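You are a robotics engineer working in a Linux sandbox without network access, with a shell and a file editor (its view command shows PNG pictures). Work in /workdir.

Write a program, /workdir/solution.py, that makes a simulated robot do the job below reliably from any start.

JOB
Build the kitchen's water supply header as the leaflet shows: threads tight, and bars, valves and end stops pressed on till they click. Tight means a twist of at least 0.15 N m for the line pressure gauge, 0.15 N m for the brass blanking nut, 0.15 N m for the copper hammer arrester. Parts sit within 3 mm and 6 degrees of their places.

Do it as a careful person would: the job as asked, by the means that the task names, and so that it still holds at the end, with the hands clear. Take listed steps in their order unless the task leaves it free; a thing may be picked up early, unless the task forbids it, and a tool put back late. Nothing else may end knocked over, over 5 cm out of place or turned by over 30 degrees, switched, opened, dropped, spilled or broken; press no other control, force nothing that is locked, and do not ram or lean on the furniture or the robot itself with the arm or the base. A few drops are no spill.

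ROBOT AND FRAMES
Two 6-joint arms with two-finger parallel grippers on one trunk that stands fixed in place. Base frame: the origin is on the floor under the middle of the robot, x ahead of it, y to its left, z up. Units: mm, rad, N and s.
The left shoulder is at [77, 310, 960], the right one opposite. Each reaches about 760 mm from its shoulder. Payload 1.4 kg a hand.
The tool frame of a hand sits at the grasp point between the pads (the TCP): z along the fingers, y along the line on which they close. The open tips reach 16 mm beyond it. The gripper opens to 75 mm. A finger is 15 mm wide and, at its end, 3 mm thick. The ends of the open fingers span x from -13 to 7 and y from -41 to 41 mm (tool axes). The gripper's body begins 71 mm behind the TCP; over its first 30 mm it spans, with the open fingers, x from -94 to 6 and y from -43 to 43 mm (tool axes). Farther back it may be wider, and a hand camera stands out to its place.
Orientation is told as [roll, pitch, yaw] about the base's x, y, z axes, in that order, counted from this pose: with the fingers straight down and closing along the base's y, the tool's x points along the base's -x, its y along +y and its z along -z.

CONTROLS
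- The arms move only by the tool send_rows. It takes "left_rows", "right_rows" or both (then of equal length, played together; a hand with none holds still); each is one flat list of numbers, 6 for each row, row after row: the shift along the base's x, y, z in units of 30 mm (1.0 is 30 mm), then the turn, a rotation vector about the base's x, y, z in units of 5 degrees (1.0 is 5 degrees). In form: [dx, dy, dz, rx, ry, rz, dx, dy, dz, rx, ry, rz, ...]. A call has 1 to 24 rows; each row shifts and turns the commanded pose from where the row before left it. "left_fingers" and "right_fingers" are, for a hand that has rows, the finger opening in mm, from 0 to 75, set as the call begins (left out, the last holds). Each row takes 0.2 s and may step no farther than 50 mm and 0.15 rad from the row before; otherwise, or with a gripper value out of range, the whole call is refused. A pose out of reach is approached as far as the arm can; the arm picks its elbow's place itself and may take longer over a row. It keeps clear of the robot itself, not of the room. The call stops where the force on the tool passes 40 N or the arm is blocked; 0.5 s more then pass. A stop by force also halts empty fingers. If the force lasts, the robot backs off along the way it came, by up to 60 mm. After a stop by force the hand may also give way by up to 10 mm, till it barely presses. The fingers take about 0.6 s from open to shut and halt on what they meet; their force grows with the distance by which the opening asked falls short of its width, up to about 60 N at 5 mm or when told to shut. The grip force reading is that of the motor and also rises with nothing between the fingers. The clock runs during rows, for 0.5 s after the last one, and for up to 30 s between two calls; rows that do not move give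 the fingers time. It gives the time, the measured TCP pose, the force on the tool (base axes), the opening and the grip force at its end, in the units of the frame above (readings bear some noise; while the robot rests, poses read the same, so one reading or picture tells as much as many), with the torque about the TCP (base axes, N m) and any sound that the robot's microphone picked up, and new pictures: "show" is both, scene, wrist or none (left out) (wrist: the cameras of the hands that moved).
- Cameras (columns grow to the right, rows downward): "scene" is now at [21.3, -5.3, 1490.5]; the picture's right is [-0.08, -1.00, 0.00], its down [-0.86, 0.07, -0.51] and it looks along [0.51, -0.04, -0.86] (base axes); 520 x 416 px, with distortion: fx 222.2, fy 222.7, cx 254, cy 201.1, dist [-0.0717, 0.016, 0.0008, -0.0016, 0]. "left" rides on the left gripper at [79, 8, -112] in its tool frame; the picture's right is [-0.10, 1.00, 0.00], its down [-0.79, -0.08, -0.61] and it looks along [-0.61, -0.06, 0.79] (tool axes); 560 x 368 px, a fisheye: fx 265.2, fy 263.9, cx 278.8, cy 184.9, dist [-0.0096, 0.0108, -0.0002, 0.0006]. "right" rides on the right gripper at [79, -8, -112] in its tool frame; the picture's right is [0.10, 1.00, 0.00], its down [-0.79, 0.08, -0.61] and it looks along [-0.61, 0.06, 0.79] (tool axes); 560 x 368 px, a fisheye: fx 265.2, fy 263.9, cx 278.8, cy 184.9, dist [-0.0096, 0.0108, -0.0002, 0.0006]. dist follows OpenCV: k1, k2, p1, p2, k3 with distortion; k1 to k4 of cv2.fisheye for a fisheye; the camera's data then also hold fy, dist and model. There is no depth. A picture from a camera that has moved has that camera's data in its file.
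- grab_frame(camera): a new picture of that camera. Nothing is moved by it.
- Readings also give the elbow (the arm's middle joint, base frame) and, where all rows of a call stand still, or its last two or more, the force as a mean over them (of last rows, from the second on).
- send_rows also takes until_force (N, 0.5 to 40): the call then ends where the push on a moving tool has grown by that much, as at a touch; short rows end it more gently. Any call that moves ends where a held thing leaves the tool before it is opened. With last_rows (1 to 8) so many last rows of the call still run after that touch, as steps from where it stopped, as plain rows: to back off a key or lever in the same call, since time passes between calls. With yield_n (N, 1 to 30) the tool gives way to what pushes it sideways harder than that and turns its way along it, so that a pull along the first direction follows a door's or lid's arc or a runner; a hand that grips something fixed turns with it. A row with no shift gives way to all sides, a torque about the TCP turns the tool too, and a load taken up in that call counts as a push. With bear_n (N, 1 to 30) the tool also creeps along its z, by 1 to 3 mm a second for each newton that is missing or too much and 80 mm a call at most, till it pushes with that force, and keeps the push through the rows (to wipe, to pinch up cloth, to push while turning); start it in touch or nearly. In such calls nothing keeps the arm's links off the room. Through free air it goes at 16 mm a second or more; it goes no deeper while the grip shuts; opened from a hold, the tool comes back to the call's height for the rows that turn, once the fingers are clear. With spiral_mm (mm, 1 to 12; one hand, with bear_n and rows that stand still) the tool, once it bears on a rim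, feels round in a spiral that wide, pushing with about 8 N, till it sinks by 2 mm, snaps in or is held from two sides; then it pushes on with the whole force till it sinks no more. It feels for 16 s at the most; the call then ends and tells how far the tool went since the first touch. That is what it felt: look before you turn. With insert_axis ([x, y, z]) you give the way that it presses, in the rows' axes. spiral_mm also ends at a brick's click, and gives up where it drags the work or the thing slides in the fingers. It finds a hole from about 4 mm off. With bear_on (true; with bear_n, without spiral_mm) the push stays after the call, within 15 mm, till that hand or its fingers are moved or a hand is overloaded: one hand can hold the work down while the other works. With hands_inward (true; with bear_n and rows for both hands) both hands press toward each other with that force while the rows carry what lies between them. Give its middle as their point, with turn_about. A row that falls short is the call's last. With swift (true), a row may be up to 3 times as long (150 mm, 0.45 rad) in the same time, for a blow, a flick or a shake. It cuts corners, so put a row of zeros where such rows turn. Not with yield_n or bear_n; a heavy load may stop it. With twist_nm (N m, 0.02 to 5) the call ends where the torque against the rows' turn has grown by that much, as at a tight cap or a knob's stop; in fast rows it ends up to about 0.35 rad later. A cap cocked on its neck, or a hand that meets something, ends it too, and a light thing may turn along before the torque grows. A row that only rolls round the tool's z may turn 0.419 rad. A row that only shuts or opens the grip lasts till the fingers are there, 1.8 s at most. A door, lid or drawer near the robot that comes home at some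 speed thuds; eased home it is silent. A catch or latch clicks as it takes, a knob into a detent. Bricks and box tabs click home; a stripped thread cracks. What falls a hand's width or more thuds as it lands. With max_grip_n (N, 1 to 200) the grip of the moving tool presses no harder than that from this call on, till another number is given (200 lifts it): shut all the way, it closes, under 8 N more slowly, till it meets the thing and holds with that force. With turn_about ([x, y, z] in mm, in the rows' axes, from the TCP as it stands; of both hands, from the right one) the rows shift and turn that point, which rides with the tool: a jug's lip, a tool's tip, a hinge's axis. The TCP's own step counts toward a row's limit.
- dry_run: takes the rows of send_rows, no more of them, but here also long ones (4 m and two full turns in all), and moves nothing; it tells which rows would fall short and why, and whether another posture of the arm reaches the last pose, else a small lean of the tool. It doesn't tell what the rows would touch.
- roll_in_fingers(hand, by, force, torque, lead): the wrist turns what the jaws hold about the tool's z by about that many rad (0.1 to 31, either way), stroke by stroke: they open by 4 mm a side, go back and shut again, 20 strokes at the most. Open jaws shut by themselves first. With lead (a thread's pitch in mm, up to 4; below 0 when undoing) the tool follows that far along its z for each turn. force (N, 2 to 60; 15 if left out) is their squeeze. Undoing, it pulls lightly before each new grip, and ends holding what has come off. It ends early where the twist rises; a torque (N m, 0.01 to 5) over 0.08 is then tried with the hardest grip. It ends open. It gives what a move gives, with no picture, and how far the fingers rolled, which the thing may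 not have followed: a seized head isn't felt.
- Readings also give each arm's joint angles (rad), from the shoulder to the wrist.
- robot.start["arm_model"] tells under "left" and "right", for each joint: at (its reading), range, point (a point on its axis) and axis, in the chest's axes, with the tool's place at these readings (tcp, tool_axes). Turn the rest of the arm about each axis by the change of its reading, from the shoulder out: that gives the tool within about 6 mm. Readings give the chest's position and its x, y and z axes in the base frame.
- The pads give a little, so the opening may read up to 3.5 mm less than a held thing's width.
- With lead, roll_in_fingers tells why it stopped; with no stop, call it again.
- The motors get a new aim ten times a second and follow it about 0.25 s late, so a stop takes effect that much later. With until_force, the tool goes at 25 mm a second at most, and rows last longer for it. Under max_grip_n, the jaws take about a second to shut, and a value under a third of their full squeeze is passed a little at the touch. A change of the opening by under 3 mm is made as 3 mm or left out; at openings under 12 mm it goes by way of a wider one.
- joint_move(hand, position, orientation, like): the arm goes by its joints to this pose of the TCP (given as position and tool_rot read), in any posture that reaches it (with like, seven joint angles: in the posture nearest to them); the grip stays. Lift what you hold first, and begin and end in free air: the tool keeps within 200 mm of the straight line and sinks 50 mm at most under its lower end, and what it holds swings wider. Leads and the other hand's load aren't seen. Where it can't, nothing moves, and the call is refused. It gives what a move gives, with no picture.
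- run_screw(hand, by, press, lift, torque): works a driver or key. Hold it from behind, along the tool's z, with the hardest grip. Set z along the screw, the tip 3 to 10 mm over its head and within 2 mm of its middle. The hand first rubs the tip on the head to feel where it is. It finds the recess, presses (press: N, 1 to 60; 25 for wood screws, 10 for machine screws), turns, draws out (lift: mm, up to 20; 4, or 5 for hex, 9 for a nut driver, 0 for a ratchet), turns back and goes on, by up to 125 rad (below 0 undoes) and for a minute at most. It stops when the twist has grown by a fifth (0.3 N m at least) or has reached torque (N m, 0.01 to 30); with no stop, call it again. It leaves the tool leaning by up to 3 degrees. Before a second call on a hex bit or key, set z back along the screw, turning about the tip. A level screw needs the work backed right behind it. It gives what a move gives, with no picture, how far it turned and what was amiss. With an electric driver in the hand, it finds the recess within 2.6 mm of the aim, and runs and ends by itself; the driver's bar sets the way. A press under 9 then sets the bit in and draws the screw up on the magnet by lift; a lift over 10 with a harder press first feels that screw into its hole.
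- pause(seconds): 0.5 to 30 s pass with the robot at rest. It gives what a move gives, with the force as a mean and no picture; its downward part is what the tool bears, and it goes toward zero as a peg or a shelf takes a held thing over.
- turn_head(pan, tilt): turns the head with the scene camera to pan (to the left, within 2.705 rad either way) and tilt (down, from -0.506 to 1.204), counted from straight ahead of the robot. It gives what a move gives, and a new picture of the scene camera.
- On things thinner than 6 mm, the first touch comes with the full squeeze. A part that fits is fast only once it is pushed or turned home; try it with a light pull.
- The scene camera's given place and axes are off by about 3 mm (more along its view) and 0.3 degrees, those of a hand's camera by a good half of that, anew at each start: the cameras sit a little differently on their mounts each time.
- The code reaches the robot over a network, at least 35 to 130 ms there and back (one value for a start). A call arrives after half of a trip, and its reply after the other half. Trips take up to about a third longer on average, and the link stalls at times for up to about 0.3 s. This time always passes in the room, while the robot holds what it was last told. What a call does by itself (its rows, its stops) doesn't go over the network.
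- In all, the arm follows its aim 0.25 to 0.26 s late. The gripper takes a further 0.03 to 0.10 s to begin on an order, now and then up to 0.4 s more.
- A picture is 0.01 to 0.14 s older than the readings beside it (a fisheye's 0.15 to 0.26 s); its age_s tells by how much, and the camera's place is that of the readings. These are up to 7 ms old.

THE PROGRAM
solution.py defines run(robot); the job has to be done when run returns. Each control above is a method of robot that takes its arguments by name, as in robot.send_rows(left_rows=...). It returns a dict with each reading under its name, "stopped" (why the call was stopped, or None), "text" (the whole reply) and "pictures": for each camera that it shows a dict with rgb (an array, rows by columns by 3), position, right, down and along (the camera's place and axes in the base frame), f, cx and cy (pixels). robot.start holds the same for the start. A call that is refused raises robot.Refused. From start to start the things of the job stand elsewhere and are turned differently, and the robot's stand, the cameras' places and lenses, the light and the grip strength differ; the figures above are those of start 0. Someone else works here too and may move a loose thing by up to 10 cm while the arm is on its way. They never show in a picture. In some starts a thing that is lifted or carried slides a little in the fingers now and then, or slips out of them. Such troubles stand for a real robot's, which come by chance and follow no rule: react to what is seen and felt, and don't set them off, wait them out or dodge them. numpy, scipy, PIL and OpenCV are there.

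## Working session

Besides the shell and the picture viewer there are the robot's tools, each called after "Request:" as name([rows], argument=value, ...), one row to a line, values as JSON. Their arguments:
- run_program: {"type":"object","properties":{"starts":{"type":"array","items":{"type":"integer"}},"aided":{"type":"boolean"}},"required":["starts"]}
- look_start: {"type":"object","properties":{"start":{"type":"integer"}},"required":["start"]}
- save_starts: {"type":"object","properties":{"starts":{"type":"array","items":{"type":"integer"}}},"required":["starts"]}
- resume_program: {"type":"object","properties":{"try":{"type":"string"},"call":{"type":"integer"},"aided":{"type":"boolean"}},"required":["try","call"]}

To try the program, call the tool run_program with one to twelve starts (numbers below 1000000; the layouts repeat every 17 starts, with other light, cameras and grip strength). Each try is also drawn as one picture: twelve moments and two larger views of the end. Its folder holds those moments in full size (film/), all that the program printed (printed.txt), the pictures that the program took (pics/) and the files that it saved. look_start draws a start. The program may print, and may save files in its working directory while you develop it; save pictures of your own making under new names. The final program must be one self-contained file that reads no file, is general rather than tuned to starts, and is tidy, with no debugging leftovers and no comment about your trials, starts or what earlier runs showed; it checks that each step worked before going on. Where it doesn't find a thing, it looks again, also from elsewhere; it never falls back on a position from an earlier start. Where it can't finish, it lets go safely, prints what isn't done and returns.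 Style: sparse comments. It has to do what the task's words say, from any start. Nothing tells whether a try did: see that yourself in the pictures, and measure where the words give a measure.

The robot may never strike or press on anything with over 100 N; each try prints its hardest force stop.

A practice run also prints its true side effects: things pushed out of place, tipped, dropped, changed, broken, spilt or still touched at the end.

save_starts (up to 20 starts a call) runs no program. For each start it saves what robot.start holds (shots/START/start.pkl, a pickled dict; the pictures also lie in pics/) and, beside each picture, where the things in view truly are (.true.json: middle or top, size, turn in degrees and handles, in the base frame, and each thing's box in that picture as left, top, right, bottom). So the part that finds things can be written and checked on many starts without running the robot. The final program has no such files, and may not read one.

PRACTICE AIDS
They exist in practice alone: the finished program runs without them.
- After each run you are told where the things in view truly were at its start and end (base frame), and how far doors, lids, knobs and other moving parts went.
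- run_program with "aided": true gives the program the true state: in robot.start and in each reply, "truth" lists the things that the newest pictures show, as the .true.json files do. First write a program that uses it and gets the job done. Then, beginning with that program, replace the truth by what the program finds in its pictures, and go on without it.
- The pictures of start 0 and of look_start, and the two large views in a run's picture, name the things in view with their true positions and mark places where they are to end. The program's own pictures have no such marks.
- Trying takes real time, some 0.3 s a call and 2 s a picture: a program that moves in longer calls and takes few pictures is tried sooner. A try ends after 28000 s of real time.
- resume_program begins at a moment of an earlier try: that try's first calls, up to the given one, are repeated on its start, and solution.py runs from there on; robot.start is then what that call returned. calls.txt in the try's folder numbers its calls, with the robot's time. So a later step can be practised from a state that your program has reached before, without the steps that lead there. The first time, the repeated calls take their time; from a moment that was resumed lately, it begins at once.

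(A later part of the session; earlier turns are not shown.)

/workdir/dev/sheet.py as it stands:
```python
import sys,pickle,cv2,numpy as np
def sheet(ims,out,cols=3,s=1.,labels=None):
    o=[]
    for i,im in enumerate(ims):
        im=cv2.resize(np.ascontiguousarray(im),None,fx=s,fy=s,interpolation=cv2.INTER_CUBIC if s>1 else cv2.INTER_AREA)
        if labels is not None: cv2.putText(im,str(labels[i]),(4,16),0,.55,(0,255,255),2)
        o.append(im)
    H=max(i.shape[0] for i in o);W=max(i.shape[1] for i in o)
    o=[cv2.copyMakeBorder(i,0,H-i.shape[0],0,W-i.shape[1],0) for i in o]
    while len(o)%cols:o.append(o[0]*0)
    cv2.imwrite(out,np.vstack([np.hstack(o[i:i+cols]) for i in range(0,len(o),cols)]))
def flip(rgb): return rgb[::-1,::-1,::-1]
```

```bash
cd /workdir; cat src/a_base.py src/b_shapes.py
```

```text
import copy
import itertools

import cv2
import numpy as np
from numpy.linalg import norm
from scipy.spatial import ConvexHull
from scipy.spatial.transform import Rotation

DEG = np.pi / 180
EX, EY, EZ = np.eye(3)
FINGERS_DOWN = np.diag([-1.0, 1.0, -1.0])


# ---------------------------------------------------------------- geometry

def unit(v):
    v = np.asarray(v, float)
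    return v / (norm(v, axis=-1, keepdims=True) + 1e-12)


def cross(a, b):
    a, b = np.asarray(a, float), np.asarray(b, float)
    return a[..., [1, 2, 0]] * b[..., [2, 0, 1]] - a[..., [2, 0, 1]] * b[..., [1, 2, 0]]


def skew(v):
    return np.array([[0, -v[2], v[1]], [v[2], 0, -v[0]], [-v[1], v[0], 0.0]])


def rot(w):
    return cv2.Rodrigues(np.array(w, float))[0]


def rotvec(R):
    return Rotation.from_matrix(R).as_rotvec()


def pose(p=(0, 0, 0), R=None):
    T = np.eye(4)
    T[:3, 3] = p
    if R is not None:
        T[:3, :3] = R
    return T


def inverse(T):
    return pose(-T[:3, :3].T @ T[:3, 3], T[:3, :3].T)


def apply(T, points):
    return np.asarray(points, float) @ T[:3, :3].T + T[:3, 3]


def nudged(T, step):
    return pose(T[:3, 3] + step[:3], rot(step[3:]) @ T[:3, :3])


def shifted(T, shift):
    return pose(T[:3, 3] + shift, T[:3, :3])


def difference(A, B):
    return np.r_[A[:3, 3] - B[:3, 3], rotvec(A[:3, :3] @ B[:3, :3].T)]


def lever(arm):
    """Carries a small shift and turn over to a point that lies `arm` away."""
    M = np.eye(6)
    M[:3, 3:] = -skew(arm)
    return M


def both(R):
    return np.kron(np.eye(2), R)


def upright(p, yaw=0.0):
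    return pose(p, rot(EZ * yaw))


def heading(v):
    return np.arctan2(v[1], v[0])


def wrap(angle, period=2 * np.pi):
    return (angle + period / 2) % period - period / 2


def angle_between(a, b):
    return np.arctan2(norm(cross(a, b)), np.dot(a, b))


def turn_onto(a, b):
    return rot(unit(cross(a, b)) * angle_between(a, b))


def tool_pose(p, yaw, tilt):
    return pose(p, rot(EZ * yaw) @ rot(-EY * tilt) @ FINGERS_DOWN)


def nearest_rotation(M):
    u, _, v = np.linalg.svd(np.array(M, float))
    return u @ v


class Lens:
    def __init__(self, picture):
        self.f = np.array([picture["f"], picture.get("fy", picture["f"])])
        self.c = np.array([picture["cx"], picture["cy"]])
        self.k = np.r_[picture.get("dist", []), np.zeros(5)]
        self.fisheye = picture.get("model") == "fisheye"

    def project(self, X):
        k = self.k
        if self.fisheye:
            r = np.hypot(X[..., 0], X[..., 1]) + 1e-9
            t = np.arctan2(r, X[..., 2])
            s = t * t
            t = t * (1 + s * (k[0] + s * (k[1] + s * (k[2] + s * k[3]))))
            return X[..., :2] * (t / r)[..., None] * self.f + self.c
        z = np.maximum(X[..., 2], 1e-3)
        x, y = np.clip(X[..., 0] / z, -2, 2), np.clip(X[..., 1] / z, -2, 2)
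        s = x * x + y * y
        g = 1 + s * (k[0] + s * (k[1] + s * k[4]))
        return np.stack([x * g + 2 * k[2] * x * y + k[3] * (s + 2 * x * x),
                         y * g + 2 * k[3] * x * y + k[2] * (s + 2 * y * y)], -1) * self.f + self.c

    def rays(self, uv):
        m = (uv - self.c) / self.f
        for _ in range(8):
            if self.fisheye:
                t = norm(m, axis=-1, keepdims=True) + 1e-9
                X = np.concatenate([m * np.sin(t) / t, np.cos(t)], -1)
            else:
                X = np.concatenate([m, np.ones_like(m[..., :1])], -1)
            m = m + (uv - self.project(X)) / self.f
        return unit(X)

    def slopes(self, X):
        return np.stack([self.project(X + 0.05 * e) - self.project(X - 0.05 * e) for e in np.eye(3)], -1) * 10


def camera_pose(picture):
    axes = np.array([picture["right"], picture["down"], picture["along"]], float).T
    return pose(picture["position"], nearest_rotation(axes))


class Chain:
    """Kinematics of one arm."""

    JOINTS = [0, 1, 3, 4, 5, 6]
    LINK_WEIGHTS = np.array([11.8, 9.8, 3.9, 3.9, 6.9])

    def __init__(self, start, side):
        model = start["arm_model"][side]
        chest = np.array(start["chest position"], float)
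        self.zero = np.array(model["at"])[self.JOINTS]
        self.low, self.high = np.array(model["range"])[self.JOINTS].T
        self.points = np.array(model["point"])[self.JOINTS] + chest
        self.axes = unit(np.array(model["axis"])[self.JOINTS])
        self.tool = pose(model["tcp"] + chest, nearest_rotation(np.array(model["tool_axes"]).T))

    def forward(self, q):
        R, t = np.eye(3), np.zeros(3)
        points, axes = np.empty((6, 3)), np.empty((6, 3))
        for i in range(6):
            points[i], axes[i] = R @ self.points[i] + t, R @ self.axes[i]
            Q = rot(axes[i] * (q[i] - self.zero[i]))
            R, t = Q @ R, Q @ (t - points[i]) + points[i]
        T = pose(t, R) @ self.tool
        return T, np.vstack([cross(axes, T[:3, 3] - points).T, axes.T]), points

    def gravity(self, q):
        T, J, p = self.forward(q)
        centres = np.vstack([(p[1:4] + p[2:5]) / 2, p[5], apply(T, [-35, 0, -95])])
        moments = cross(centres[None] - p[:, None], -EZ) * self.LINK_WEIGHTS[None, :, None] / 1000
        return np.triu(np.einsum("ijk,ki->ij", moments, J[3:]), -1).sum(1)

    def solve(self, T, q):
        scale = np.r_[np.ones(3) / 300, np.ones(3)]
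        for _ in range(25):
            now, J, _ = self.forward(q)
            error = difference(T, now) * scale
            if abs(error).max() < 2e-5:
                return q, True
            J = J * scale[:, None]
            step = np.linalg.solve(J.T @ J + 1e-5 * np.eye(6), J.T @ error)
            q = q + step * min(1, 0.4 / abs(step).max())
        return q, False
# ---------------------------------------------------------------- shapes of the things

PAINTS = {
    "red": (165, 42, 38), "blue": (42, 76, 160), "green": (66, 88, 68), "wood": (175, 148, 112),
    "black": (36, 35, 36), "brass": (160, 115, 42), "copper": (150, 75, 35), "white": (205, 203, 200),
    "red bore": (70, 14, 12), "blue bore": (14, 26, 70), "grey": (130, 130, 125), "bench": (155, 122, 85),
}
PAINT = {name: i for i, name in enumerate(PAINTS)}
METAL = np.isin(list(PAINTS), ["brass", "copper", "grey"])
ALONG_X = pose(R=rot(EY * np.pi / 2))


def colour_features(rgb):
    r, g, b = np.moveaxis(np.log(np.asarray(rgb, np.float32) + 14), -1, 0)
    return np.stack([r - g, b - g, 0.15 * (r + g + b)], -1)


TINTS = colour_features(list(PAINTS.values()))


class Shape:
    """Convex solids, with points on their edges and on the axes of their round faces."""

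    def __init__(self):
        self.solids, self.edges, self.barrels, self.corners = [], [], [], []

    def solid(self, corners, paint):
        planes = ConvexHull(corners).equations
        planes = planes[np.unique(np.round(planes, 3), axis=0, return_index=True)[1]]
        middle = (corners.min(0) + corners.max(0)) / 2
        self.solids.append((planes, PAINT[paint], middle, norm(corners - middle, axis=1).max()))
        self.corners.append(corners)

    def line(self, a, b, spacing=3.0):
        a, b = np.array(a, float), np.array(b, float)
        length = norm(b - a)
        if length > 3.5:
            count = int(np.clip(length / spacing - 0.2, 1, 24))
            self.edges += [np.r_[a + (b - a) * (i + 1) / (count + 1), unit(b - a)] for i in range(count)]

    def prism(self, outline, z0, z1, paint, inset=1.0):
        low, high = (np.c_[outline * k, np.full(len(outline), z)] for k, z in ((1, z0), (inset, z1)))
        self.solid(np.vstack([low, high]), paint)
        for i in range(len(outline)):
            self.line(high[i - 1], high[i])
            self.line(low[i], high[i])
            if z1 - z0 > 3:
                self.line(low[i - 1], low[i])

    def box(self, x, y, z, paint):
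        self.prism(np.array([[x[0], y[0]], [x[1], y[0]], [x[1], y[1]], [x[0], y[1]]], float), *z, paint)

    def hexagon(self, flats, z0, z1, paint, inset=1.0):
        a = (np.arange(6) + 0.5) * np.pi / 3
        self.prism(np.c_[np.cos(a), np.sin(a)] * flats / np.sqrt(3), z0, z1, paint, inset)

    def lathe(self, profile, paint, frame=np.eye(4), rims=None):
        a = np.arange(20) * np.pi / 10
        ring, along = np.c_[np.cos(a), np.sin(a), 0 * a], np.c_[-np.sin(a), np.cos(a), 0 * a]
        self.solid(apply(frame, np.vstack([ring * r + EZ * z for z, r in profile])), paint)
        for i in range(len(profile)) if rims is None else rims:
            z, r = profile[i]
            self.edges += list(np.c_[apply(frame, ring * r + EZ * z), along @ frame[:3, :3].T])
        for (z0, r0), (z1, r1) in zip(profile, profile[1:]):
            if r0 == r1 and z1 - z0 > 3:
                count = int(np.clip((z1 - z0) / 3 - 0.2, 1, 20))
                self.barrels += [np.r_[apply(frame, EZ * z), frame[:3, 2], r0]
                                 for z in np.linspace(z0, z1, count + 2)[1:-1]]

    def done(self):
        self.edges, self.barrels = np.reshape(self.edges, (-1, 6)), np.reshape(self.barrels, (-1, 7))
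        self.corners = np.vstack(self.corners)
        self.middle = (self.corners.min(0) + self.corners.max(0)) / 2
        self.reach = norm(self.corners - self.middle, axis=1).max()
        return self

    def outline(self, eye):
        centre, axis, radius = self.barrels[:, :3], self.barrels[:, 3:6], self.barrels[:, 6:]
        toward = eye - centre
        toward -= axis * (toward * axis).sum(1, keepdims=True)
        sine = np.minimum(radius / (norm(toward, axis=1, keepdims=True) + 1e-9), 1)
        front, side = unit(toward) * sine * radius, cross(axis, unit(toward)) * np.sqrt(1 - sine ** 2) * radius
        return (np.vstack([self.edges[:, :3], centre + front + side, centre + front - side]),
                np.vstack([self.edges[:, 3:], axis, axis]))

    def cast(self, eye, rays):
        depth, paint = np.full(len(rays), np.inf), np.full(len(rays), -1)
        for planes, colour, middle, reach in self.solids:
            toward = middle - eye
            near = np.flatnonzero(rays @ toward > np.sqrt(max(toward @ toward - reach ** 2, 0)) - 1e-6
                                  if toward @ toward > reach ** 2 else np.ones(len(rays)))
            if len(near):
                closing = rays[near] @ planes[:, :3].T
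                t = -(planes[:, :3] @ eye + planes[:, 3]) / np.where(closing == 0, 1e-12, closing)
                enter, leave = np.where(closing < 0, t, 0).max(1), np.where(closing >= 0, t, np.inf).min(1)
                hit = (enter < leave) & (enter < depth[near])
                depth[near[hit]], paint[near[hit]] = enter[hit], colour
        return depth, paint

    def distance(self, points):
        return np.min([(points @ planes[:, :3].T + planes[:, 3]).max(1) for planes, *_ in self.solids], 0)


D = dict(bx=105, by=170, bt=16, sx=50, sw=10, sl=100, cx=50, wi=14.5, wo=18.5, w0=113, w1=131, wh=32, fh=6, e0=136, e1=139, eh=17,
         ew=14.5, bl=135, bw=14, bh=28, p0=-90, p1=-30, p2=30, p3=90, sr=7.5, sh=46, tr=8, th=40, ir=8, il=157, vr=13, vh=58, vb=8,
         v0=1.5, v1=6, v2=52, v3=56.5, l0=20, l1=25, lw=3, lz0=14, lz1=44, pr=8, ph=75, pb=6, er=12, eh2=26, ec=23.5, et=9.5, eg=2,
         nf=25, nh=25, nc=23, gr=24, g0=35, g1=55, gd=22, gf=22, gh=16, ar=12, ah=100, af=24, az=14, tx=145, ty=72, ux=145, uy=92)


D.update(wi=14.8,wo=18.8,w0=112.6,w1=130.2,wh=30.5,fh=6.5,e0=135.3,e1=139,eh=15.7,ew=14.8,bl=134.6,bw=13.5,bh=27.8,sr=7.6,sh=45.8,tr=7.7,th=39.5,ir=7.5,il=156.5,vb=7.7,l0=19,pr=7.8,pb=5.6,er=12.3,ec=23,eg=3.4)


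D.update(wh=29.8,fh=6.8,eh=14,ew=15.6,bl=134.5,bw=13.4,tr=7.5,th=39.2,ir=7.1,l0=18.5,l1=24.8,lz0=13.6,lz1=44.3,eg=4,ec=22.8,sr=7.7,bt=16.5,p0=-90,p1=-30,p2=30,p3=90)


def board_shape():
    s = Shape()
    s.box((-D['bx'], D['bx']), (-D['by'], D['by']), (-D['bt'], 0), "wood")
    for side, paint in ((1, "red"), (-1, "blue")):
        s.box((side * D['sx'] - D['sw'], side * D['sx'] + D['sw']), (-D['sl'], D['sl']), (0, 0.2), paint)
        x = side * D['cx']
        for end in (1, -1):
            for wall in (1, -1):
                s.box((x + wall * D['wi'], x + wall * D['wo']), (end * D['w0'], end * D['w1']), (0, D['wh']), "black")
            s.box((x - D['wi'], x + D['wi']), (end * D['w0'], end * D['e0']), (0, D['fh']), "black")
            s.box((x - D['ew'], x + D['ew']), (end * D['e0'], end * D['e1']), (0, D['eh']), "black")
    return s.done()


def bar_shape(paint, threads):
    s = Shape()
    s.box((-D['bl'], D['bl']), (-D['bw'], D['bw']), (0, D['bh']), paint)
    s.lathe([(-D['il'], D['ir']), (-D['bl'], D['ir'])], "brass", shifted(ALONG_X, EZ * D['bh'] / 2))
    for i in range(4):
        at = pose(EX * D['p%d' % i])
        if i in threads:
            s.lathe([(D['bh'], D['tr']), (D['th'], D['tr'])], "brass", at)
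        else:
            s.lathe([(D['bh'], D['sr']), (D['sh'] - 1.5, D['sr']), (D['sh'], D['sr'] - 1.5)], "copper", at, rims=(0, 2))
    return s.done()


def valve_shape(paint):
    s = Shape()
    r = D['vr']
    s.lathe([(0, r), (D['vh'], r)], paint)
    s.lathe([(D['v0'], r + 0.1), (D['v1'], r + 0.1)], "brass", rims=(1,))
    s.lathe([(D['v2'], r + 0.1), (D['v3'], r + 0.1)], "brass", rims=(0,))
    s.lathe([(-0.1, D['vb']), (0, D['vb'])], paint + " bore", rims=(0,))
    s.lathe([(D['vh'], D['vb']), (D['vh'] + 0.1, D['vb'])], paint + " bore", rims=(1,))
    s.lathe([(r - 1, 3.5), (D['l0'], 3.5)], "brass", shifted(ALONG_X, EZ * (D['lz0'] + D['lz1']) / 2), rims=())
    s.box((D['l0'], D['l1']), (-D['lw'], D['lw']), (D['lz0'], D['lz1']), "black")
    return s.done()


def pipe_shape(paint):
    s = Shape()
    s.lathe([(0, D['pr']), (D['ph'], D['pr'])], paint)
    s.lathe([(-0.1, D['pb']), (0, D['pb'])], paint + " bore", rims=(0,))
    s.lathe([(D['ph'], D['pb']), (D['ph'] + 0.1, D['pb'])], paint + " bore", rims=(1,))
    return s.done()


def stop_shape():
    s = Shape()
    s.lathe([(0, 12.5), (D['eg'], 12.5)], "grey", rims=(0,))
    s.lathe([(D['eg'], D['er']), (D['ec'], D['er']), (D['eh2'], D['et'])], "brass")
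    return s.done()


def nut_shape():
    s = Shape()
    s.hexagon(D['nf'], 0, D['nc'], "brass")
    s.hexagon(D['nf'], D['nc'], D['nh'], "brass", inset=0.85)
    return s.done()


def gauge_shape():
    s = Shape()
    s.hexagon(D['gf'], 0, D['gh'], "brass")
    s.lathe([(D['gh'], 5), (D['g0'], 5)], "brass", rims=())
    s.lathe([(D['g0'], D['gr']), (D['g1'], D['gr'])], "black")
    s.lathe([(D['g1'], D['gd']), (D['g1'] + 0.2, D['gd'])], "white", rims=(1,))
    return s.done()


def arrester_shape():
    s = Shape()
    r, top = D['ar'], D['ah']
    s.hexagon(D['af'], 0, D['az'], "brass")
    dome = [(top - r + r * np.sin(a), r * np.cos(a)) for a in np.radians([0, 25, 50, 75])]
    s.lathe([(D['az'], r)] + dome, "copper", rims=(0,))
    s.ball = (EZ * (top - r), r)
    return s.done()


def tray_shape(half_length, half_width):
    s = Shape()
    s.box((-half_length, half_length), (-half_width, half_width), (-10, 0), "green")
    return s.done()


D.update(fx=5, fz=17, ft=2.5, fm=6.5, fk=-10, fo=18, fb=-12, fz2=17, fc=-42, fi=0.0, fj=0.0)


def finger_shape(side):
    s = Shape()
    flip = np.array([1, side, 1.0])
    tip = np.array([[D['fx'], 0, D['fz']], [D['fx'], D['ft'], D['fz']], [D['fb'], D['fj'], D['fz2']], [D['fb'], D['ft'], D['fz2']]])
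    knee = np.array([[6, 0, D['fk']], [6, D['fm'], D['fk']], [-30, 1, D['fk']], [-30, 5, D['fk']]])
    waist = np.array([[6, 2, -40], [6, D['fo'], -40], [-52, 2, -40], [-52, 14, -40]])
    s.solid(np.vstack([tip, knee]) * flip, "black")
    s.solid(np.vstack([knee, waist]) * flip, "black")
    for a, b in ((tip[1], knee[1]), (knee[1], waist[1]), (tip[2], [D['fc'], D['fi'], -25])):
        s.line(a * flip, b * flip, 2.0)
    s.edges += [np.r_[(tip[0] + tip[1]) / 2 * flip + k * EY, EY] for k in (-0.5, -0.2, 0.2, 0.5)]
    return s.done()


def hand_shape(gap):
    """The hand with some room to spare, for what it hides in a picture."""
    s = Shape()
    for side in (1, -1):
        y = gap / 2
        tip = [[x, y + t, 19] for x in (6, -13) for t in (-0.8, 3.5)]
        root = [[x, y + t, z] for x in (10, -72) for t in (-0.8, 30) for z in (-50, -72)]
        s.solid(np.array(tip + root) * [1, side, 1], "black")
    s.solid(np.array(list(itertools.product((12, -94), (-50, 50), (-62, -160)))), "black")
    return s.done()
```

```bash
cd /workdir; cat src/c_world.py
```

```text
# ---------------------------------------------------------------- seeing

def spd_inverse(M):
    scale = 1 / np.sqrt(np.diag(M))
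    scale = scale[:, None] * scale[None]
    return np.linalg.inv(M * scale) * scale


def spread(mm, degrees):
    return np.diag(np.r_[np.broadcast_to(mm, 3), np.broadcast_to(degrees, 3) * DEG] ** 2)


def sample(image, uv):
    flat = uv.reshape(-1, uv.shape[-2], 2).astype(np.float32)
    out = cv2.remap(image, flat, None, cv2.INTER_LINEAR, borderMode=cv2.BORDER_REPLICATE)
    return out.reshape(uv.shape[:-1] + (-1,))


class Angles:
    """Six uncertain joint angles."""

    def __init__(self, value=np.zeros(6)):
        self.value = value

    def move(self, step):
        self.value = self.value + step


class Frame:
    """An uncertain pose."""

    def __init__(self, T):
        self.value = T

    def move(self, step):
        self.value = nudged(self.value, step)


class Stance:
    """An arm at rest: its readings, and how the true joints differ from them."""

    def __init__(self, arm, q, gap, slack):
        self.arm, self.q, self.gap, self.slack = arm, q, gap, slack
        self.known = None

    def carry(self, frame):
        """Pose of a frame that rides on the tool, and its slopes against each unknown."""
        q = self.q + self.arm.offsets.value + self.slack.value
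        if self.known is None or (self.known[0] != q).any():
            self.known = (q, *self.arm.chain.forward(q))
        _, tool, J, _ = self.known
        base = self.arm.base.value
        tool = base @ shifted(tool, -self.arm.chain.points[0])
        T = tool @ frame.value
        J = lever(T[:3, 3] - tool[:3, 3]) @ both(base[:3, :3]) @ J
        return T, [(self.arm.offsets, J), (self.slack, J), (frame, both(tool[:3, :3])),
                   (self.arm.base, lever(T[:3, 3] - base[:3, 3]))]

    def tool(self):
        return self.carry(Frame(np.eye(4)))[0]


class Thing:
    def __init__(self, kind, colour, shape, frame=None, holder=None):
        self.kind, self.colour, self.shape, self.frame, self.holder = kind, colour, shape, frame, holder
        self.name = f"{colour} {kind}".strip()

    @property
    def T(self):
        return self.holder.stance.carry(self.frame)[0] if self.holder else self.frame.value

    @property
    def p(self):
        return self.T[:3, 3]


class Shot:
    def __init__(self, picture, mount, arm, stances):
        self.lens, self.mount, self.arm, self.stances = Lens(picture), mount, arm, stances
        self.rgb = np.ascontiguousarray(np.asarray(picture["rgb"], np.uint8)[..., :3])
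        self.blurs = {}

    def camera(self):
        if self.arm:
            return self.stances[self.arm].carry(self.mount)
        return self.mount.value, [(self.mount, np.eye(6))]

    def relative(self, frame, holder):
        """Pose of a frame as the camera sees it, and its slopes against each unknown."""
        C, camera_slopes = self.camera()
        T, slopes = self.stances[holder].carry(frame) if holder else (frame.value, [(frame, np.eye(6))])
        turn = both(C[:3, :3].T)
        back = -turn @ lever(T[:3, 3] - C[:3, 3])
        return inverse(C) @ T, [(u, turn @ J) for u, J in slopes] + [(u, back @ J) for u, J in camera_slopes]

    def tints(self, uv, blur):
        if blur not in self.blurs:
            smooth = cv2.GaussianBlur(colour_features(self.rgb), (0, 0), blur)
            self.blurs[blur] = np.clip(smooth * 48 + 128.5, 0, 255).astype(np.uint8)
        return (sample(self.blurs[blur], uv).astype(np.float32) - 128) / 48

    def shows(self, uv, margin=4):
        size = np.array(self.rgb.shape[1::-1])
        inside = ((uv > margin) & (uv < size - 1 - margin)).all(-1)
        return inside & (norm(uv - size / 2, axis=-1) < 0.51 * size[0]) if self.lens.fisheye else inside


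class Outline:
    """The edges of a thing that a shot should show, with the paints on their two sides."""

    def __init__(self, shot, thing, scenery, reach=1.5):
        self.shot, self.thing = shot, thing
        self.T, self.slopes = shot.relative(thing.frame, thing.holder)
        points, along = thing.shape.outline(inverse(self.T)[:3, 3])
        X = apply(self.T, points)
        uv = shot.lens.project(X)
        keep = shot.shows(uv) & (X[:, 2] > 5)
        X, uv, along = X[keep], uv[keep], along[keep] @ self.T[:3, :3].T
        optics = shot.lens.slopes(X)
        along = np.einsum("nij,nj->ni", optics, along)
        normal = unit(along) @ np.array([[0, 1], [-1, 0]])
        rays = np.vstack([unit(X), shot.lens.rays(np.vstack([uv - reach * normal, uv + reach * normal]))])
        own, paint = self.cast(thing.shape, self.T, rays)
        depth, clear = own.copy(), np.ones(len(rays), bool)
        far = np.tile(norm(X, axis=1), 3)
        toward = unit(apply(self.T, thing.shape.middle))
        cone = np.arccos(np.clip(rays @ toward, -1, 1)).max(initial=0)
        for other, shape, T in scenery:
            middle = apply(T, shape.middle)
            if other is thing or (norm(middle) > shape.reach and
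                                  angle_between(middle, toward) > cone + np.arcsin(shape.reach / norm(middle))):
                continue
            t, colour = self.cast(shape, T, rays)
            paint, depth = np.where(t < depth, colour, paint), np.minimum(t, depth)
            clear &= t > far - 2.5
        paint = np.where(paint < 0, PAINT["bench"], paint).reshape(3, -1)
        mine = (np.isfinite(own) & (own <= depth)).reshape(3, -1)
        free = (own > far - 1.2).reshape(3, -1)[0] & (mine[1] | mine[2])
        telling = (paint[1] != paint[2]) | METAL[paint[1]]
        keep = free & telling & clear.reshape(3, -1).all(0) & (norm(along, axis=1) * far[:len(X)] > 0.15 * shot.lens.f[0])
        cells = np.c_[np.floor(uv / 2), np.floor(wrap(np.arctan2(*normal.T), np.pi) / 0.8)]
        first = np.flatnonzero(keep)[np.unique(cells[keep], axis=0, return_index=True)[1]]
        self.X, self.uv, self.normal, self.paints = X[first], uv[first], normal[first], paint[1:, first]
        self.outward = (mine[1] * 1.0 - mine[2])[first]
        self.contrast = TINTS[self.paints[1]] - TINTS[self.paints[0]]
        self.shiny = METAL[self.paints].any(0)
        self.optics = np.concatenate([optics[first], cross((self.X - self.T[:3, 3])[:, None], optics[first])], 2)
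        self.J = np.einsum("ni,nij->nj", self.normal, self.optics)

    @staticmethod
    def cast(shape, T, rays):
        return shape.cast(inverse(T)[:3, 3], rays @ T[:3, :3])

    def agreement(self, step):
        """How well colour steps across the edges match the expected ones, from 0 to 1."""
        want, size = norm(self.contrast, axis=1) + 1e-6, norm(step, axis=-1) + 1e-6
        along = (step * self.contrast).sum(-1) / want
        match = np.clip(2.5 * along / (want + 0.15), 0, 1) * np.clip(2 * along / size - 0.6, 0, 1)
        return np.maximum(match, np.where(self.shiny, 0.45, 0.08) * np.clip(size / 0.3, 0, 1))

    def scores(self, twists, width):
        pick = self.uv + np.einsum("nij,kj->kni", self.optics, twists)
        after, before = (self.shot.tints(pick + k * width * self.normal, 0.45 * width) for k in (1, -1))
        return self.agreement(after - before).sum(1)

    def find_edges(self, span):
        offsets = np.arange(-span - 2, span + 2.01, 0.5)
        line = self.uv + offsets[:, None, None] * self.normal
        aside = self.normal[:, ::-1] * [1, -1]
        rgb = sum(sample(self.shot.rgb, line + k * aside).astype(np.float32) for k in (-1, 0, 1)) / 3
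        rgb = cv2.GaussianBlur(rgb, (1, 5), sigmaX=0, sigmaY=1.0)
        sharp, tint = norm(rgb[2:] - rgb[:-2], axis=2), colour_features(rgb)
        before, here, after = sharp[2:-4], sharp[3:-3], sharp[4:-2]
        weight = self.agreement(tint[7:-1] - tint[1:-7]) * (here > before) * (here >= after) * np.clip(here / 6, 0, 1)
        weight *= np.sqrt(here / (cv2.dilate(here, np.ones((9, 1), np.uint8)) + 1e-6))
        place = offsets[4:-4, None] + 0.25 * (before - after) / np.minimum(before - 2 * here + after, -1e-6)
        best = np.argsort(-weight, axis=0)[:3]
        self.found, self.weight = np.take_along_axis(place, best, 0), np.take_along_axis(weight, best, 0)

    def pull(self, twist, doubt):
        """Normal equations for the thing's pose, from the edges found near the outline after this twist."""
        variance = 0.3 ** 2 + doubt
        off = self.found - self.J @ twist
        likely = self.weight * np.exp(-0.5 * off ** 2 / (variance + 0.35 ** 2))
        share = likely / (likely.sum(0) + 0.12)
        self.held = share.sum(0)
        off = (share * off).sum(0) / (self.held + 1e-9)
        w = self.held / variance
        # Blur widens a whole outline and shading shifts it; such errors don't average out along it.
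        A = np.c_[self.J, 0.2 * self.outward, 0.12 * self.normal, off]
        M = A.T @ (A * w[:, None])
        M = M - M[:, 6:9] @ np.linalg.solve(M[6:9, 6:9] + np.eye(3), M[6:9])
        return M[:6, :6], M[:6, 9]


class Sighting:
    def __init__(self, outline, twist):
        self.shot, self.thing = outline.shot, outline.thing
        self.frame, self.holder = self.thing.frame, self.thing.holder
        self.T = nudged(outline.T, twist)
        self.H, self.g = outline.pull(twist, 0)
        self.count, self.held = len(outline.uv), outline.held.sum()


def quality(sightings):
    return sum(s.held for s in sightings) / (sum(s.count for s in sightings) + 4)


class World:
    """A joint estimate of the arms' errors, the cameras' mounts and the poses of all things."""

    def __init__(self):
        self.unknowns, self.things, self.sightings = [], [], []
        self.info, self.away, self.covariance = np.zeros((0, 0)), np.zeros(0), None
        self.random = np.random.default_rng(0)

    def rows(self, unknowns):
        return np.concatenate([6 * self.unknowns.index(u) + np.arange(6) for u in unknowns])

    def add(self, unknown, noise, links=()):
        """Takes in an unknown that is a sum of linked ones and of this noise."""
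        self.unknowns.append(unknown)
        self.info, self.away = np.pad(self.info, (0, 6)), np.pad(self.away, (0, 6))
        rows = self.rows([unknown] + [u for u, _ in links])
        A = np.hstack([np.eye(6)] + [-M for _, M in links])
        np.add.at(self.info, np.ix_(rows, rows), A.T @ spd_inverse(noise) @ A)
        self.away[-6:] = -A @ self.away[rows]
        self.covariance = None
        return unknown

    def normal_equations(self):
        H, g = self.info.copy(), -self.info @ self.away
        for s in self.sightings:
            T, slopes = s.shot.relative(s.frame, s.holder)
            rows, G = self.rows([u for u, _ in slopes]), np.hstack([J for _, J in slopes])
            np.add.at(H, np.ix_(rows, rows), G.T @ s.H @ G)
            np.add.at(g, rows, G.T @ (s.g - s.H @ difference(T, s.T)))
        return H, g

    def relax(self, rounds=2):
        for _ in range(rounds):
            H, g = self.normal_equations()
            self.covariance = spd_inverse(H)
            step = self.covariance @ g
            self.away = self.away + step
            for unknown, part in zip(self.unknowns, step.reshape(-1, 6)):
                unknown.move(part)

    def doubt(self, unknowns):
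        if self.covariance is None:
            self.covariance = spd_inverse(self.normal_equations()[0])
        rows = self.rows(unknowns)
        return self.covariance[np.ix_(rows, rows)]

    def settle(self, needed):
        """Folds the sightings into the estimate and forgets the unknowns that are no longer needed."""
        needed = [u for u in self.unknowns if u in needed]
        self.covariance = self.doubt(needed)
        self.unknowns, self.sightings = needed, []
        self.info, self.away = spd_inverse(self.covariance), np.zeros(6 * len(needed))

    def scenery(self, shot, also=()):
        to_camera = inverse(shot.camera()[0])
        items = [(t, t.shape, shot.relative(t.frame, t.holder)[0]) for t in dict.fromkeys([*self.things, *also])]
        return items + [(None, stance.arm.cover(stance.gap), to_camera @ stance.tool()) for stance in shot.stances.values()]

    def outlines(self, shots, things, reach=1.5, least=5):
        found = []
        for shot in shots:
            scenery = self.scenery(shot, things)
            for thing, shape, T in scenery:
                middle = apply(T, shape.middle)
                if thing in things and (norm(middle) < 2 * shape.reach or middle[2] > 0 and shot.shows(
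                        shot.lens.project(middle), -shot.lens.f[0] * shape.reach / norm(middle))):
                    outline = Outline(shot, thing, scenery, reach)
                    if len(outline.uv) >= least:
                        found.append(outline)
        return found

    @staticmethod
    def gains(outline, unknowns):
        G = np.zeros((6, len(unknowns), 6))
        for u, J in outline.slopes:
            G[:, unknowns.index(u)] += J
        return G.reshape(6, -1)

    def match(self, shots, things, widths=(), rounds=2):
        """Fits the things' outlines to the shots, after a search at these blurs. Leaves the estimate as it was."""
        unknowns = list(dict.fromkeys(u for s in shots for t in things for u, _ in s.relative(t.frame, t.holder)[1]))
        values = [u.value for u in unknowns]
        covariance = self.doubt(unknowns)
        info, moved, sightings = spd_inverse(covariance), np.zeros(len(covariance)), []

        def advance(step):
            moved[:] += step
            for u, part in zip(unknowns, step.reshape(-1, 6)):
                u.move(part)

        for width in widths:
            outlines = self.outlines(shots, things, min(width, 2.0))
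            if outlines:
                step, covariance = self.search(outlines, unknowns, covariance, info, moved, width)
                advance(step)
        for turn in range(rounds):
            outlines = self.outlines(shots, things)
            gains = [self.gains(o, unknowns) for o in outlines]
            doubts = [np.minimum(np.einsum("ni,ij,nj->n", o.J, G @ covariance @ G.T, o.J), 9 / 9 ** turn)
                      for o, G in zip(outlines, gains)]
            for o, doubt in zip(outlines, doubts):
                o.find_edges(np.clip(np.ceil(2.5 * np.sqrt(doubt.max())), 3, 7))
            step = np.zeros(len(moved))
            for cooling in (1, 1, 0.4, 0.15, 0.05, 0, 0)[3 * (turn > 0):]:
                H, g = info.copy(), -info @ (moved + step)
                for o, G, doubt in zip(outlines, gains, doubts):
                    own_H, own_g = o.pull(G @ step, cooling * doubt)
                    H, g = H + G.T @ own_H @ G, g + G.T @ own_g
                step += spd_inverse(H) @ g
            sightings = [Sighting(o, G @ step) for o, G in zip(outlines, gains)]
            advance(step)
        for u, value in zip(unknowns, values):
            u.value = value
        return sightings

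    def search(self, outlines, unknowns, covariance, info, moved, width):
        """Tries many poses within the doubt, and narrows it around the best."""
        gains = [self.gains(o, unknowns) for o in outlines]
        root = np.linalg.cholesky(covariance)
        seen = sum(root.T @ G.T @ o.J.T @ o.J @ G @ root for o, G in zip(outlines, gains))
        count = sum(len(o.uv) for o in outlines)
        sizes, ways = np.linalg.eigh(seen / count)
        sizes, ways = np.sqrt(np.maximum(sizes, 1e-9)) / width, root @ ways
        wide = sizes > 0.25
        best, scale = np.zeros(wide.sum()), np.ones(wide.sum())
        for tries in (int(np.clip(60 * np.prod(1 + 2 * sizes[wide]), 100, 4000)), 200) if wide.any() else ():
            z = best + self.random.normal(size=(tries, len(best))) * scale * (np.arange(tries) > 0)[:, None]
            steps = z @ ways[:, wide].T
            score = sum(o.scores(steps @ G.T, width) for o, G in zip(outlines, gains)) / count
            score -= 0.004 * np.einsum("ki,ki->k", (moved + steps) @ info, moved + steps)
            best, scale = z[score.argmax()], np.minimum(1, 0.5 / sizes[wide])
        narrow = ways * np.minimum(1, 0.7 / sizes)
        return ways[:, wide] @ best, narrow @ narrow.T

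    def accept(self, sightings):
        self.sightings += sightings
        self.relax()
```

```bash
cd /workdir; cat src/d_arm.py; cat solution.py; cat dev/harness.py dev/core.py dev/t1.py
```

```text
# ---------------------------------------------------------------- moving

class Trouble(Exception):
    pass


def blend(A, B, count):
    step = difference(B, A)
    return [nudged(A, step * (i + 1) / count) for i in range(count)]


def subdivide(poses, mm, degrees):
    path = []
    for A, B in zip(poses, poses[1:]):
        step = difference(B, A)
        path += blend(A, B, int(max(norm(step[:3]) / mm, norm(step[3:]) / DEG / degrees)) + 1)
    return path


class Arm:
    PLAY = np.array([0.11, 0, 0, 0, 0.05, 0]) * DEG
    SAG = np.array([0, 0.045, 0.07, 0.15, 0.15, 0]) * DEG
    SLACK = np.diag((np.array([0.06, 0.04, 0.04, 0.08, 0.06, 0.1]) * DEG) ** 2)

    def __init__(self, rig, side):
        start, world = rig.robot.start, rig.world
        self.rig, self.side, self.sign = rig, side, 1 if side == "left" else -1
        self.chain = Chain(start, side)
        self.given_mount = inverse(self.chain.tool) @ camera_pose(start["pictures"][side])
        self.offsets = world.add(Angles(), np.diag((np.array([1, 1, 1, 3, 2, 3]) * DEG) ** 2))
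        self.base = world.add(Frame(pose(self.chain.points[0])), spread([6, 5, 3], [0.4, 0.7, 0.3]))
        self.mount = world.add(Frame(self.given_mount), spread(2, 0.2))
        self.q, self.read, self.aim = self.chain.zero, self.chain.tool, self.chain.tool
        self.gap, self.play, self.travel = start[side + "_finger_gap"], np.zeros(6), 0.0
        self.force, self.torque = np.zeros(3), np.zeros(3)
        self.last = Stance(self, self.bent(self.q), self.gap, world.add(Angles(), self.SLACK))
        self.covers, self.load = {}, None

    def cover(self, gap):
        return self.covers.get(round(gap)) or self.covers.setdefault(round(gap), hand_shape(round(gap)))

    def bent(self, q):
        return q + self.play + self.SAG * self.chain.gravity(q)

    def pass_through(self, q):
        self.play = np.clip(self.play - (q - self.q), -self.PLAY, self.PLAY)
        self.travel += abs(q - self.q).max()
        self.q = q

    def note(self, read):
        self.read = read
        self.pass_through(self.chain.solve(read, self.q)[0])

    @property
    def stance(self):
        if self.travel > 0.002 or abs(self.gap - self.last.gap) > 1:
            kept = 0.9 * np.exp(-self.travel / 0.3)
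            slack = self.rig.world.add(Angles(kept * self.last.slack.value), (1 - kept ** 2) * self.SLACK,
                                       [(self.last.slack, kept * np.eye(6))])
            self.last, self.travel = Stance(self, self.bent(self.q), self.gap, slack), 0.0
        elif self.travel:
            self.last, self.travel = Stance(self, self.bent(self.q), self.gap, self.last.slack), 0.0
        return self.last

    @property
    def T(self):
        return self.stance.tool()

    def joints_for(self, T, seed=None):
        """The readings at which the tool truly has this pose, or None where it is out of reach."""
        chain = self.chain
        local = shifted(inverse(self.base.value) @ T, chain.points[0])
        if seed is None:
            turn = -self.sign * heading(local[:3, 3] - chain.points[0])
            seed = np.array([turn, 0.9, 1.0, 0.4, np.pi / 2, 0])
        q, found = chain.solve(local, seed)
        q = q - self.offsets.value - self.SAG * chain.gravity(q)
        inside = (q > chain.low + 0.04).all() and (q < chain.high - 0.04).all() and q[2] > 0.42
        return q if found and inside else None

    def readings_along(self, path):
        slack = 0.9 * self.stance.slack.value
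        start = previous = self.q + self.play
        play, joints = self.play, []
        for T in path:
            q = self.joints_for(T, previous)
            if q is None:
                raise Trouble(f"the {self.side} arm can't reach {np.round(T[:3, 3])}")
            q = q - slack * np.exp(-abs(q - start).max() / 0.3)
            play = np.where(abs(q - previous) > 0.02 * DEG, -self.PLAY * np.sign(q - previous), play)
            joints.append(q - play)
            previous = q
        return joints

    def send(self, steps, fingers=None, **options):
        rows = np.reshape(steps, (-1, 6)) / np.r_[[30] * 3, [5 * DEG] * 3]
        options[self.side + "_rows"] = [float(v) for v in rows.ravel()]
        if fingers is not None:
            options[self.side + "_fingers"] = float(np.clip(fingers, 0, 75))
        reply = self.rig.call("send_rows", **options)
        for step in np.reshape(steps, (-1, 6)):
            self.aim = nudged(self.aim, step)
        if reply["stopped"] or any(k in options for k in ("bear_n", "yield_n")):
            self.aim = self.read
        return reply

    def follow(self, poses, mm=40, degrees=7, rest=0, **options):
        """Takes the tool through these true poses."""
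        joints = self.readings_along(subdivide([self.T, *poses], mm, degrees))
        reads = [self.aim] + [self.chain.forward(q)[0] for q in joints]
        steps = [difference(B, A) for A, B in zip(reads, reads[1:])] + [np.zeros(6)] * rest
        for q in joints[:-1]:
            self.pass_through(q)
        for first in range(0, len(steps), 24):
            reply = self.send(steps[first:first + 24], **options)
            if reply["stopped"]:
                break
        return reply

    def creep(self, T, mm=0.5, tries=3, point=np.zeros(3)):
        """Works against the joints' friction till a point on the tool is where this pose puts it."""
        for _ in range(tries):
            now = self.T
            if norm(apply(T, point) - apply(now, point)) < mm and norm(difference(T, now)[3:]) < mm * DEG:
                return True
            wanted = self.chain.forward(self.readings_along([T])[0])[0]
            self.send([difference(wanted, self.read)])
        return False

    def set_fingers(self, gap, **options):
        return self.send([np.zeros(6)], fingers=gap, **options)


class Rig:
    def __init__(self, robot):
        self.robot, self.world, self.heard = robot, World(), []
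        self.arms = self.left, self.right = Arm(self, "left"), Arm(self, "right")

    def call(self, name, **arguments):
        reply = getattr(self.robot, name)(**arguments)
        for arm in self.arms:
            if arm.side + "_position" in reply:
                turn = Rotation.from_euler("xyz", reply[arm.side + "_tool_rot"]).as_matrix()
                arm.note(pose(reply[arm.side + "_position"], turn @ FINGERS_DOWN))
                arm.gap = reply[arm.side + "_finger_gap"]
                arm.force, arm.torque = (np.array(reply[arm.side + k]) for k in ("_wrist_force", "_ft_torque"))
        return reply

    def shoot(self, arm):
        picture = self.call("grab_frame", camera=arm.side)["pictures"][arm.side]
        arm.note(camera_pose(picture) @ inverse(arm.given_mount))
        return Shot(picture, arm.mount, arm, {a: a.stance for a in self.arms})

    def overview(self, pan=0.0, tilt=0.95):
        picture = self.call("turn_head", pan=pan, tilt=tilt)["pictures"]["scene"]
        mount = self.world.add(Frame(camera_pose(picture)), spread(3, 0.3))
        return Shot(picture, mount, None, {a: a.stance for a in self.arms})

    def settle(self, shots=()):
        needed = [t.frame for t in self.world.things]
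        for arm in self.arms:
            needed += [arm.offsets, arm.base, arm.mount, arm.last.slack]
        for shot in shots:
            needed += [shot.mount] + [stance.slack for stance in shot.stances.values()]
        self.world.settle(needed)
import sys; sys.path.insert(0,'/workdir/dev')
from harness import *
from t1 import truth_things
def run(robot):
    robot=Tap(robot,verbose=True); rig=Rig(robot); w=rig.world
    truth=robot.start['truth']; truth=truth['things'] if isinstance(truth,dict) else truth
    ov=rig.overview()
    b=Thing('board','',board_shape(),w.add(Frame(upright([555,20,756.5])),spread([40,40,1],[.05,.05,3])));w.things.append(b)
    S=w.match([ov],[b],(3,1.5));w.accept(S);pr('board',b.p,quality(S))
    truth_things(w,truth,3.)
    shots=[ov];bx,by=b.p[:2]
    for a in rig.arms:
        s=a.sign
        views=[((bx-60,by+s*90,930),-30,12),((bx+10,by+s*60,900),-55,42),((bx+30,by+s*70,880),5,42),((bx-20,by+s*10,860),-25,30),
               ((bx-10,s*300,900),-30,35),((bx,s*340,900),30,38),((bx-130,s*330,900),0,5),((bx-150,s*270,880),25,5),((bx-150,s*400,880),-30,10),((bx-170,by+s*130,880),-45,5)]
        for i,(p,y,t) in enumerate(views):
            T=tool_pose(p,s*y*DEG,t*DEG)
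            while a.joints_for(T) is None: t+=5;T=tool_pose(p,s*y*DEG,t*DEG)
            a.follow([T],rest=1);t0=time.time();sh=rig.shoot(a);shots.append(sh)
            if i<4:
                S=w.match([sh],[b],(6,3,1.5));w.accept(S);q=quality(S)
                S=w.match([sh],w.things[1:],(3,1.5))
            else: S=w.match([sh],w.things,(3,1.5))
            S=[x for x in S if x.held>.3*x.count];w.accept(S)
            pr(a.side,i,t,round(q,2),round(quality(S),2),len(S),time.time()-t0,a.offsets.value/DEG,d6(a.read,a.aim))
        a.follow([tool_pose((330,s*430,950),0,15*DEG)])
    for a in rig.arms: pr(d6(a.base.value,pose(a.chain.points[0])),d6(a.mount.value,a.given_mount),np.std([x.stances[a].slack.value for x in shots if x.arm is a],0)/DEG*10)
    for t in w.things: pr(t.name,t.p)
    rig.shots=shots;save(rig,'cal')
from core import *
import core,io,sys,traceback
SKIP=('left_','right_','chest','head','time','left joints','right joints')
def notes(r): return [l for l in r['text'].split('\n') if not l.startswith(SKIP)]
class Tap:
    """Logs calls; counts them for checkpoints."""
    def __init__(s,robot,n=0,verbose=False):
        s._r=robot;s.start=robot.start;s.Refused=robot.Refused;s.n=n;s.f=open('calls.pkl','wb');s.verbose=verbose;s.last=None;s.truth=None;s.t=0
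        s._log('start',{},robot.start)
    def _log(s,name,kw,r):
        d={k:v for k,v in r.items() if k!='pictures'}
        d['pictures']={c:{**{k:v for k,v in p.items() if k!='rgb'},'png':cv2.imencode('.png',p['rgb'])[1]} for c,p in (r.get('pictures') or {}).items()}
        pickle.dump((s.n,name,kw,d),s.f);s.f.flush()
    def __getattr__(s,name):
        def f(**kw):
            s.n+=1;r=getattr(s._r,name)(**kw);s._log(name,kw,r);s.last=r;s.t=r.get('time',s.t)
            if r.get('truth'):s.truth=r['truth']
            if s.verbose and name!='grab_frame' and (notes(r) or r['stopped']):print(f'  #{s.n}',r['stopped'] or '',notes(r))
            return r
        return f
def readlog(path):
    out=[];f=open(path+'/calls.pkl','rb')
    while True:
        try:n,name,kw,d=pickle.load(f)
        except Exception:return out
        for p in d['pictures'].values():p['rgb']=cv2.imdecode(p.pop('png'),1)
        out.append((n,name,kw,d))
def save(job,name):
    robot=job.robot;job.robot=None
    Shot.__getstate__=lambda s:{**s.__dict__,'blurs':{}}
    pickle.dump((robot.n,job),open(f'ck_{name}.pkl','wb'));job.robot=robot
    print(f'== checkpoint {name} at call {robot.n} t={robot.t}')
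def load(path,robot=None,verbose=True):
    n,job=pickle.load(open(path if path.startswith('/') else '/workdir/runs/'+path,'rb'))
    job.robot=Tap(robot,n,verbose) if robot else None
    return job
def pr(*a): print(*[np.round(x,1) if isinstance(x,(np.ndarray,float,np.floating)) else x for x in a],flush=True)
def d6(A,B): return difference(A,B)*[1,1,1,57.3,57.3,57.3]
import os,glob
os.environ.setdefault('OMP_NUM_THREADS','1');os.environ.setdefault('OPENBLAS_NUM_THREADS','1')
for _f in sorted(glob.glob('/workdir/src/*.py')): exec(compile(open(_f).read(),_f,'exec'))
import pickle,time
np.set_printoptions(precision=2,suppress=True,linewidth=200)
cv2.setNumThreads(1)
def draw(w,shot,things=None,s=2,crop=None):
    im=cv2.resize(np.ascontiguousarray((255*(np.asarray(shot.rgb,np.float32)[...,::-1]/255)**.8).astype(np.uint8)),None,fx=s,fy=s,interpolation=cv2.INTER_CUBIC)
    for o in w.outlines([shot],things or w.things):
        o.find_edges(3);o.pull(np.zeros(6),0)
        for uv,h in zip(o.uv,o.held):
            cv2.circle(im,tuple(np.round(((uv+.5)*s-.5)*16).astype(int)),16 if s>2 else 12,(0,255,0) if h>.5 else (255,0,255),-1,cv2.LINE_AA,4)
    if shot.arm: im=im[::-1,::-1]
    if crop: im=im[crop[1]*s:crop[3]*s,crop[0]*s:crop[2]*s]
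    return np.ascontiguousarray(im)
from core import *
from sheet import sheet
class A:
    def __init__(s,w,start,side):
        s.chain=Chain(start,side);s.side=side
        s.nominal=inverse(s.chain.tool)@camera_pose(start['pictures'][side])
        s.offsets=w.add(Angles(),np.diag((np.array([1.,1,1,3,2,3])*DEG)**2))
        s.base=w.add(Frame(pose(s.chain.points[0])),spread([6,5,3],[.3,.5,.3]));s.mount=w.add(Frame(s.nominal),spread(2,.2));s.q=s.chain.zero;s.play=np.zeros(6);s.w=w;s.c={}
    def cover(s,g):
        g=round(g)
        if g not in s.c:s.c[g]=hand_shape(g)
        return s.c[g]
    def at(s,pic,gap):
        q,_=s.chain.solve(camera_pose(pic)@inverse(s.nominal),s.q)
        P=np.array([.11,0,0,0,.05,0])*DEG;s.play=np.clip(s.play-(q-s.q),-P,P);s.q=q
        s.stance=Stance(s,q+s.play+s.chain.gravity(q)*np.array([0,.045,.07,.15,.15,0])*DEG,gap,s.w.add(Angles(),np.diag((np.array([.06,.04,.04,.08,.06,.1])*DEG)**2)))
        return s.stance
def truth_things(w,tr,sig=.3):
    for t in tr:
        n=t['name'];c=np.array(t['centre']);y=t['yaw']*DEG;col=n.split()[0]
        if t['tilt']:continue
        if 'bar' in n: th=Thing('bar',col,bar_shape(col,(2,3) if col=='red' else (3,)));T=upright([*c[:2],750],y)@pose([11,0,0])
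        elif 'valve' in n: th=Thing('valve',col,valve_shape(col));T=upright([*c[:2],750],y-np.pi/2)@pose([-6,0,0])
        elif 'pipe' in n: th=Thing('pipe',col,pipe_shape(col));T=upright([*c[:2],750],y)
        else: th=Thing('stop','',stop_shape());T=upright([*c[:2],750],y)
        th.frame=w.add(Frame(T),spread([sig,sig,.5],[.1,.1,.5]));w.things.append(th)
def build(path,boardp,verbose=True):
    import json
    Dd=pickle.load(open(path+'/log.pkl','rb'));st=Dd['start'];w=World()
    arms={h:A(w,st,h) for h in('left','right')}
    n=path.split('start')[-1];truth_things(w,json.load(open(f'/workdir/shots/{n}/pics/000_scene.true.json'))['things'],1.)
    b=Thing('board','',board_shape(),w.add(Frame(upright([*boardp,756])),spread([8,8,1],[.05,.05,2])));w.things.append(b)
    shots=[]
    order=[14,8,50,59]+[i for i in range(len(Dd['log'])) if i not in (14,8,50,59)]
    for l in Dd['log']:
        a=arms[l['h']];shots.append(Shot(l['pic'],a.mount,a,{a:a.at(l['pic'],75)}))
    for k,i in enumerate(order):
        t0=time.time();sh=shots[i]
        if k<4:
            S=w.match([sh],[b],(6,3,1.5));w.accept(S)
            S=w.match([sh],w.things[:-1],(3,1.5))
        else: S=w.match([sh],w.things)
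        S=[s for s in S if s.held>.3*s.count];t1=time.time()
        if k<8 or k%6==0:w.accept(S)
        else:w.sightings+=S
        if verbose and k%8==0:print(i,len(S),round(quality(S),2),round(t1-t0,2),round(time.time()-t1,2))
    w.relax()
    return w,arms,shots
if __name__=='__main__':
    w,arms,shots=build('../runs/004_start0',(532,0))
    for a in arms.values():print(a.offsets.value/DEG,difference(a.mount.value,a.nominal)*[1,1,1,57,57,57])
    for t in w.things:print(t.name,t.p,rotvec(t.T[:3,:3])/DEG)
    sheet([draw(w,shots[i],crop=(60,130,500,368)) for i in (1,14,35,39)],'../v/a.png',2)
```

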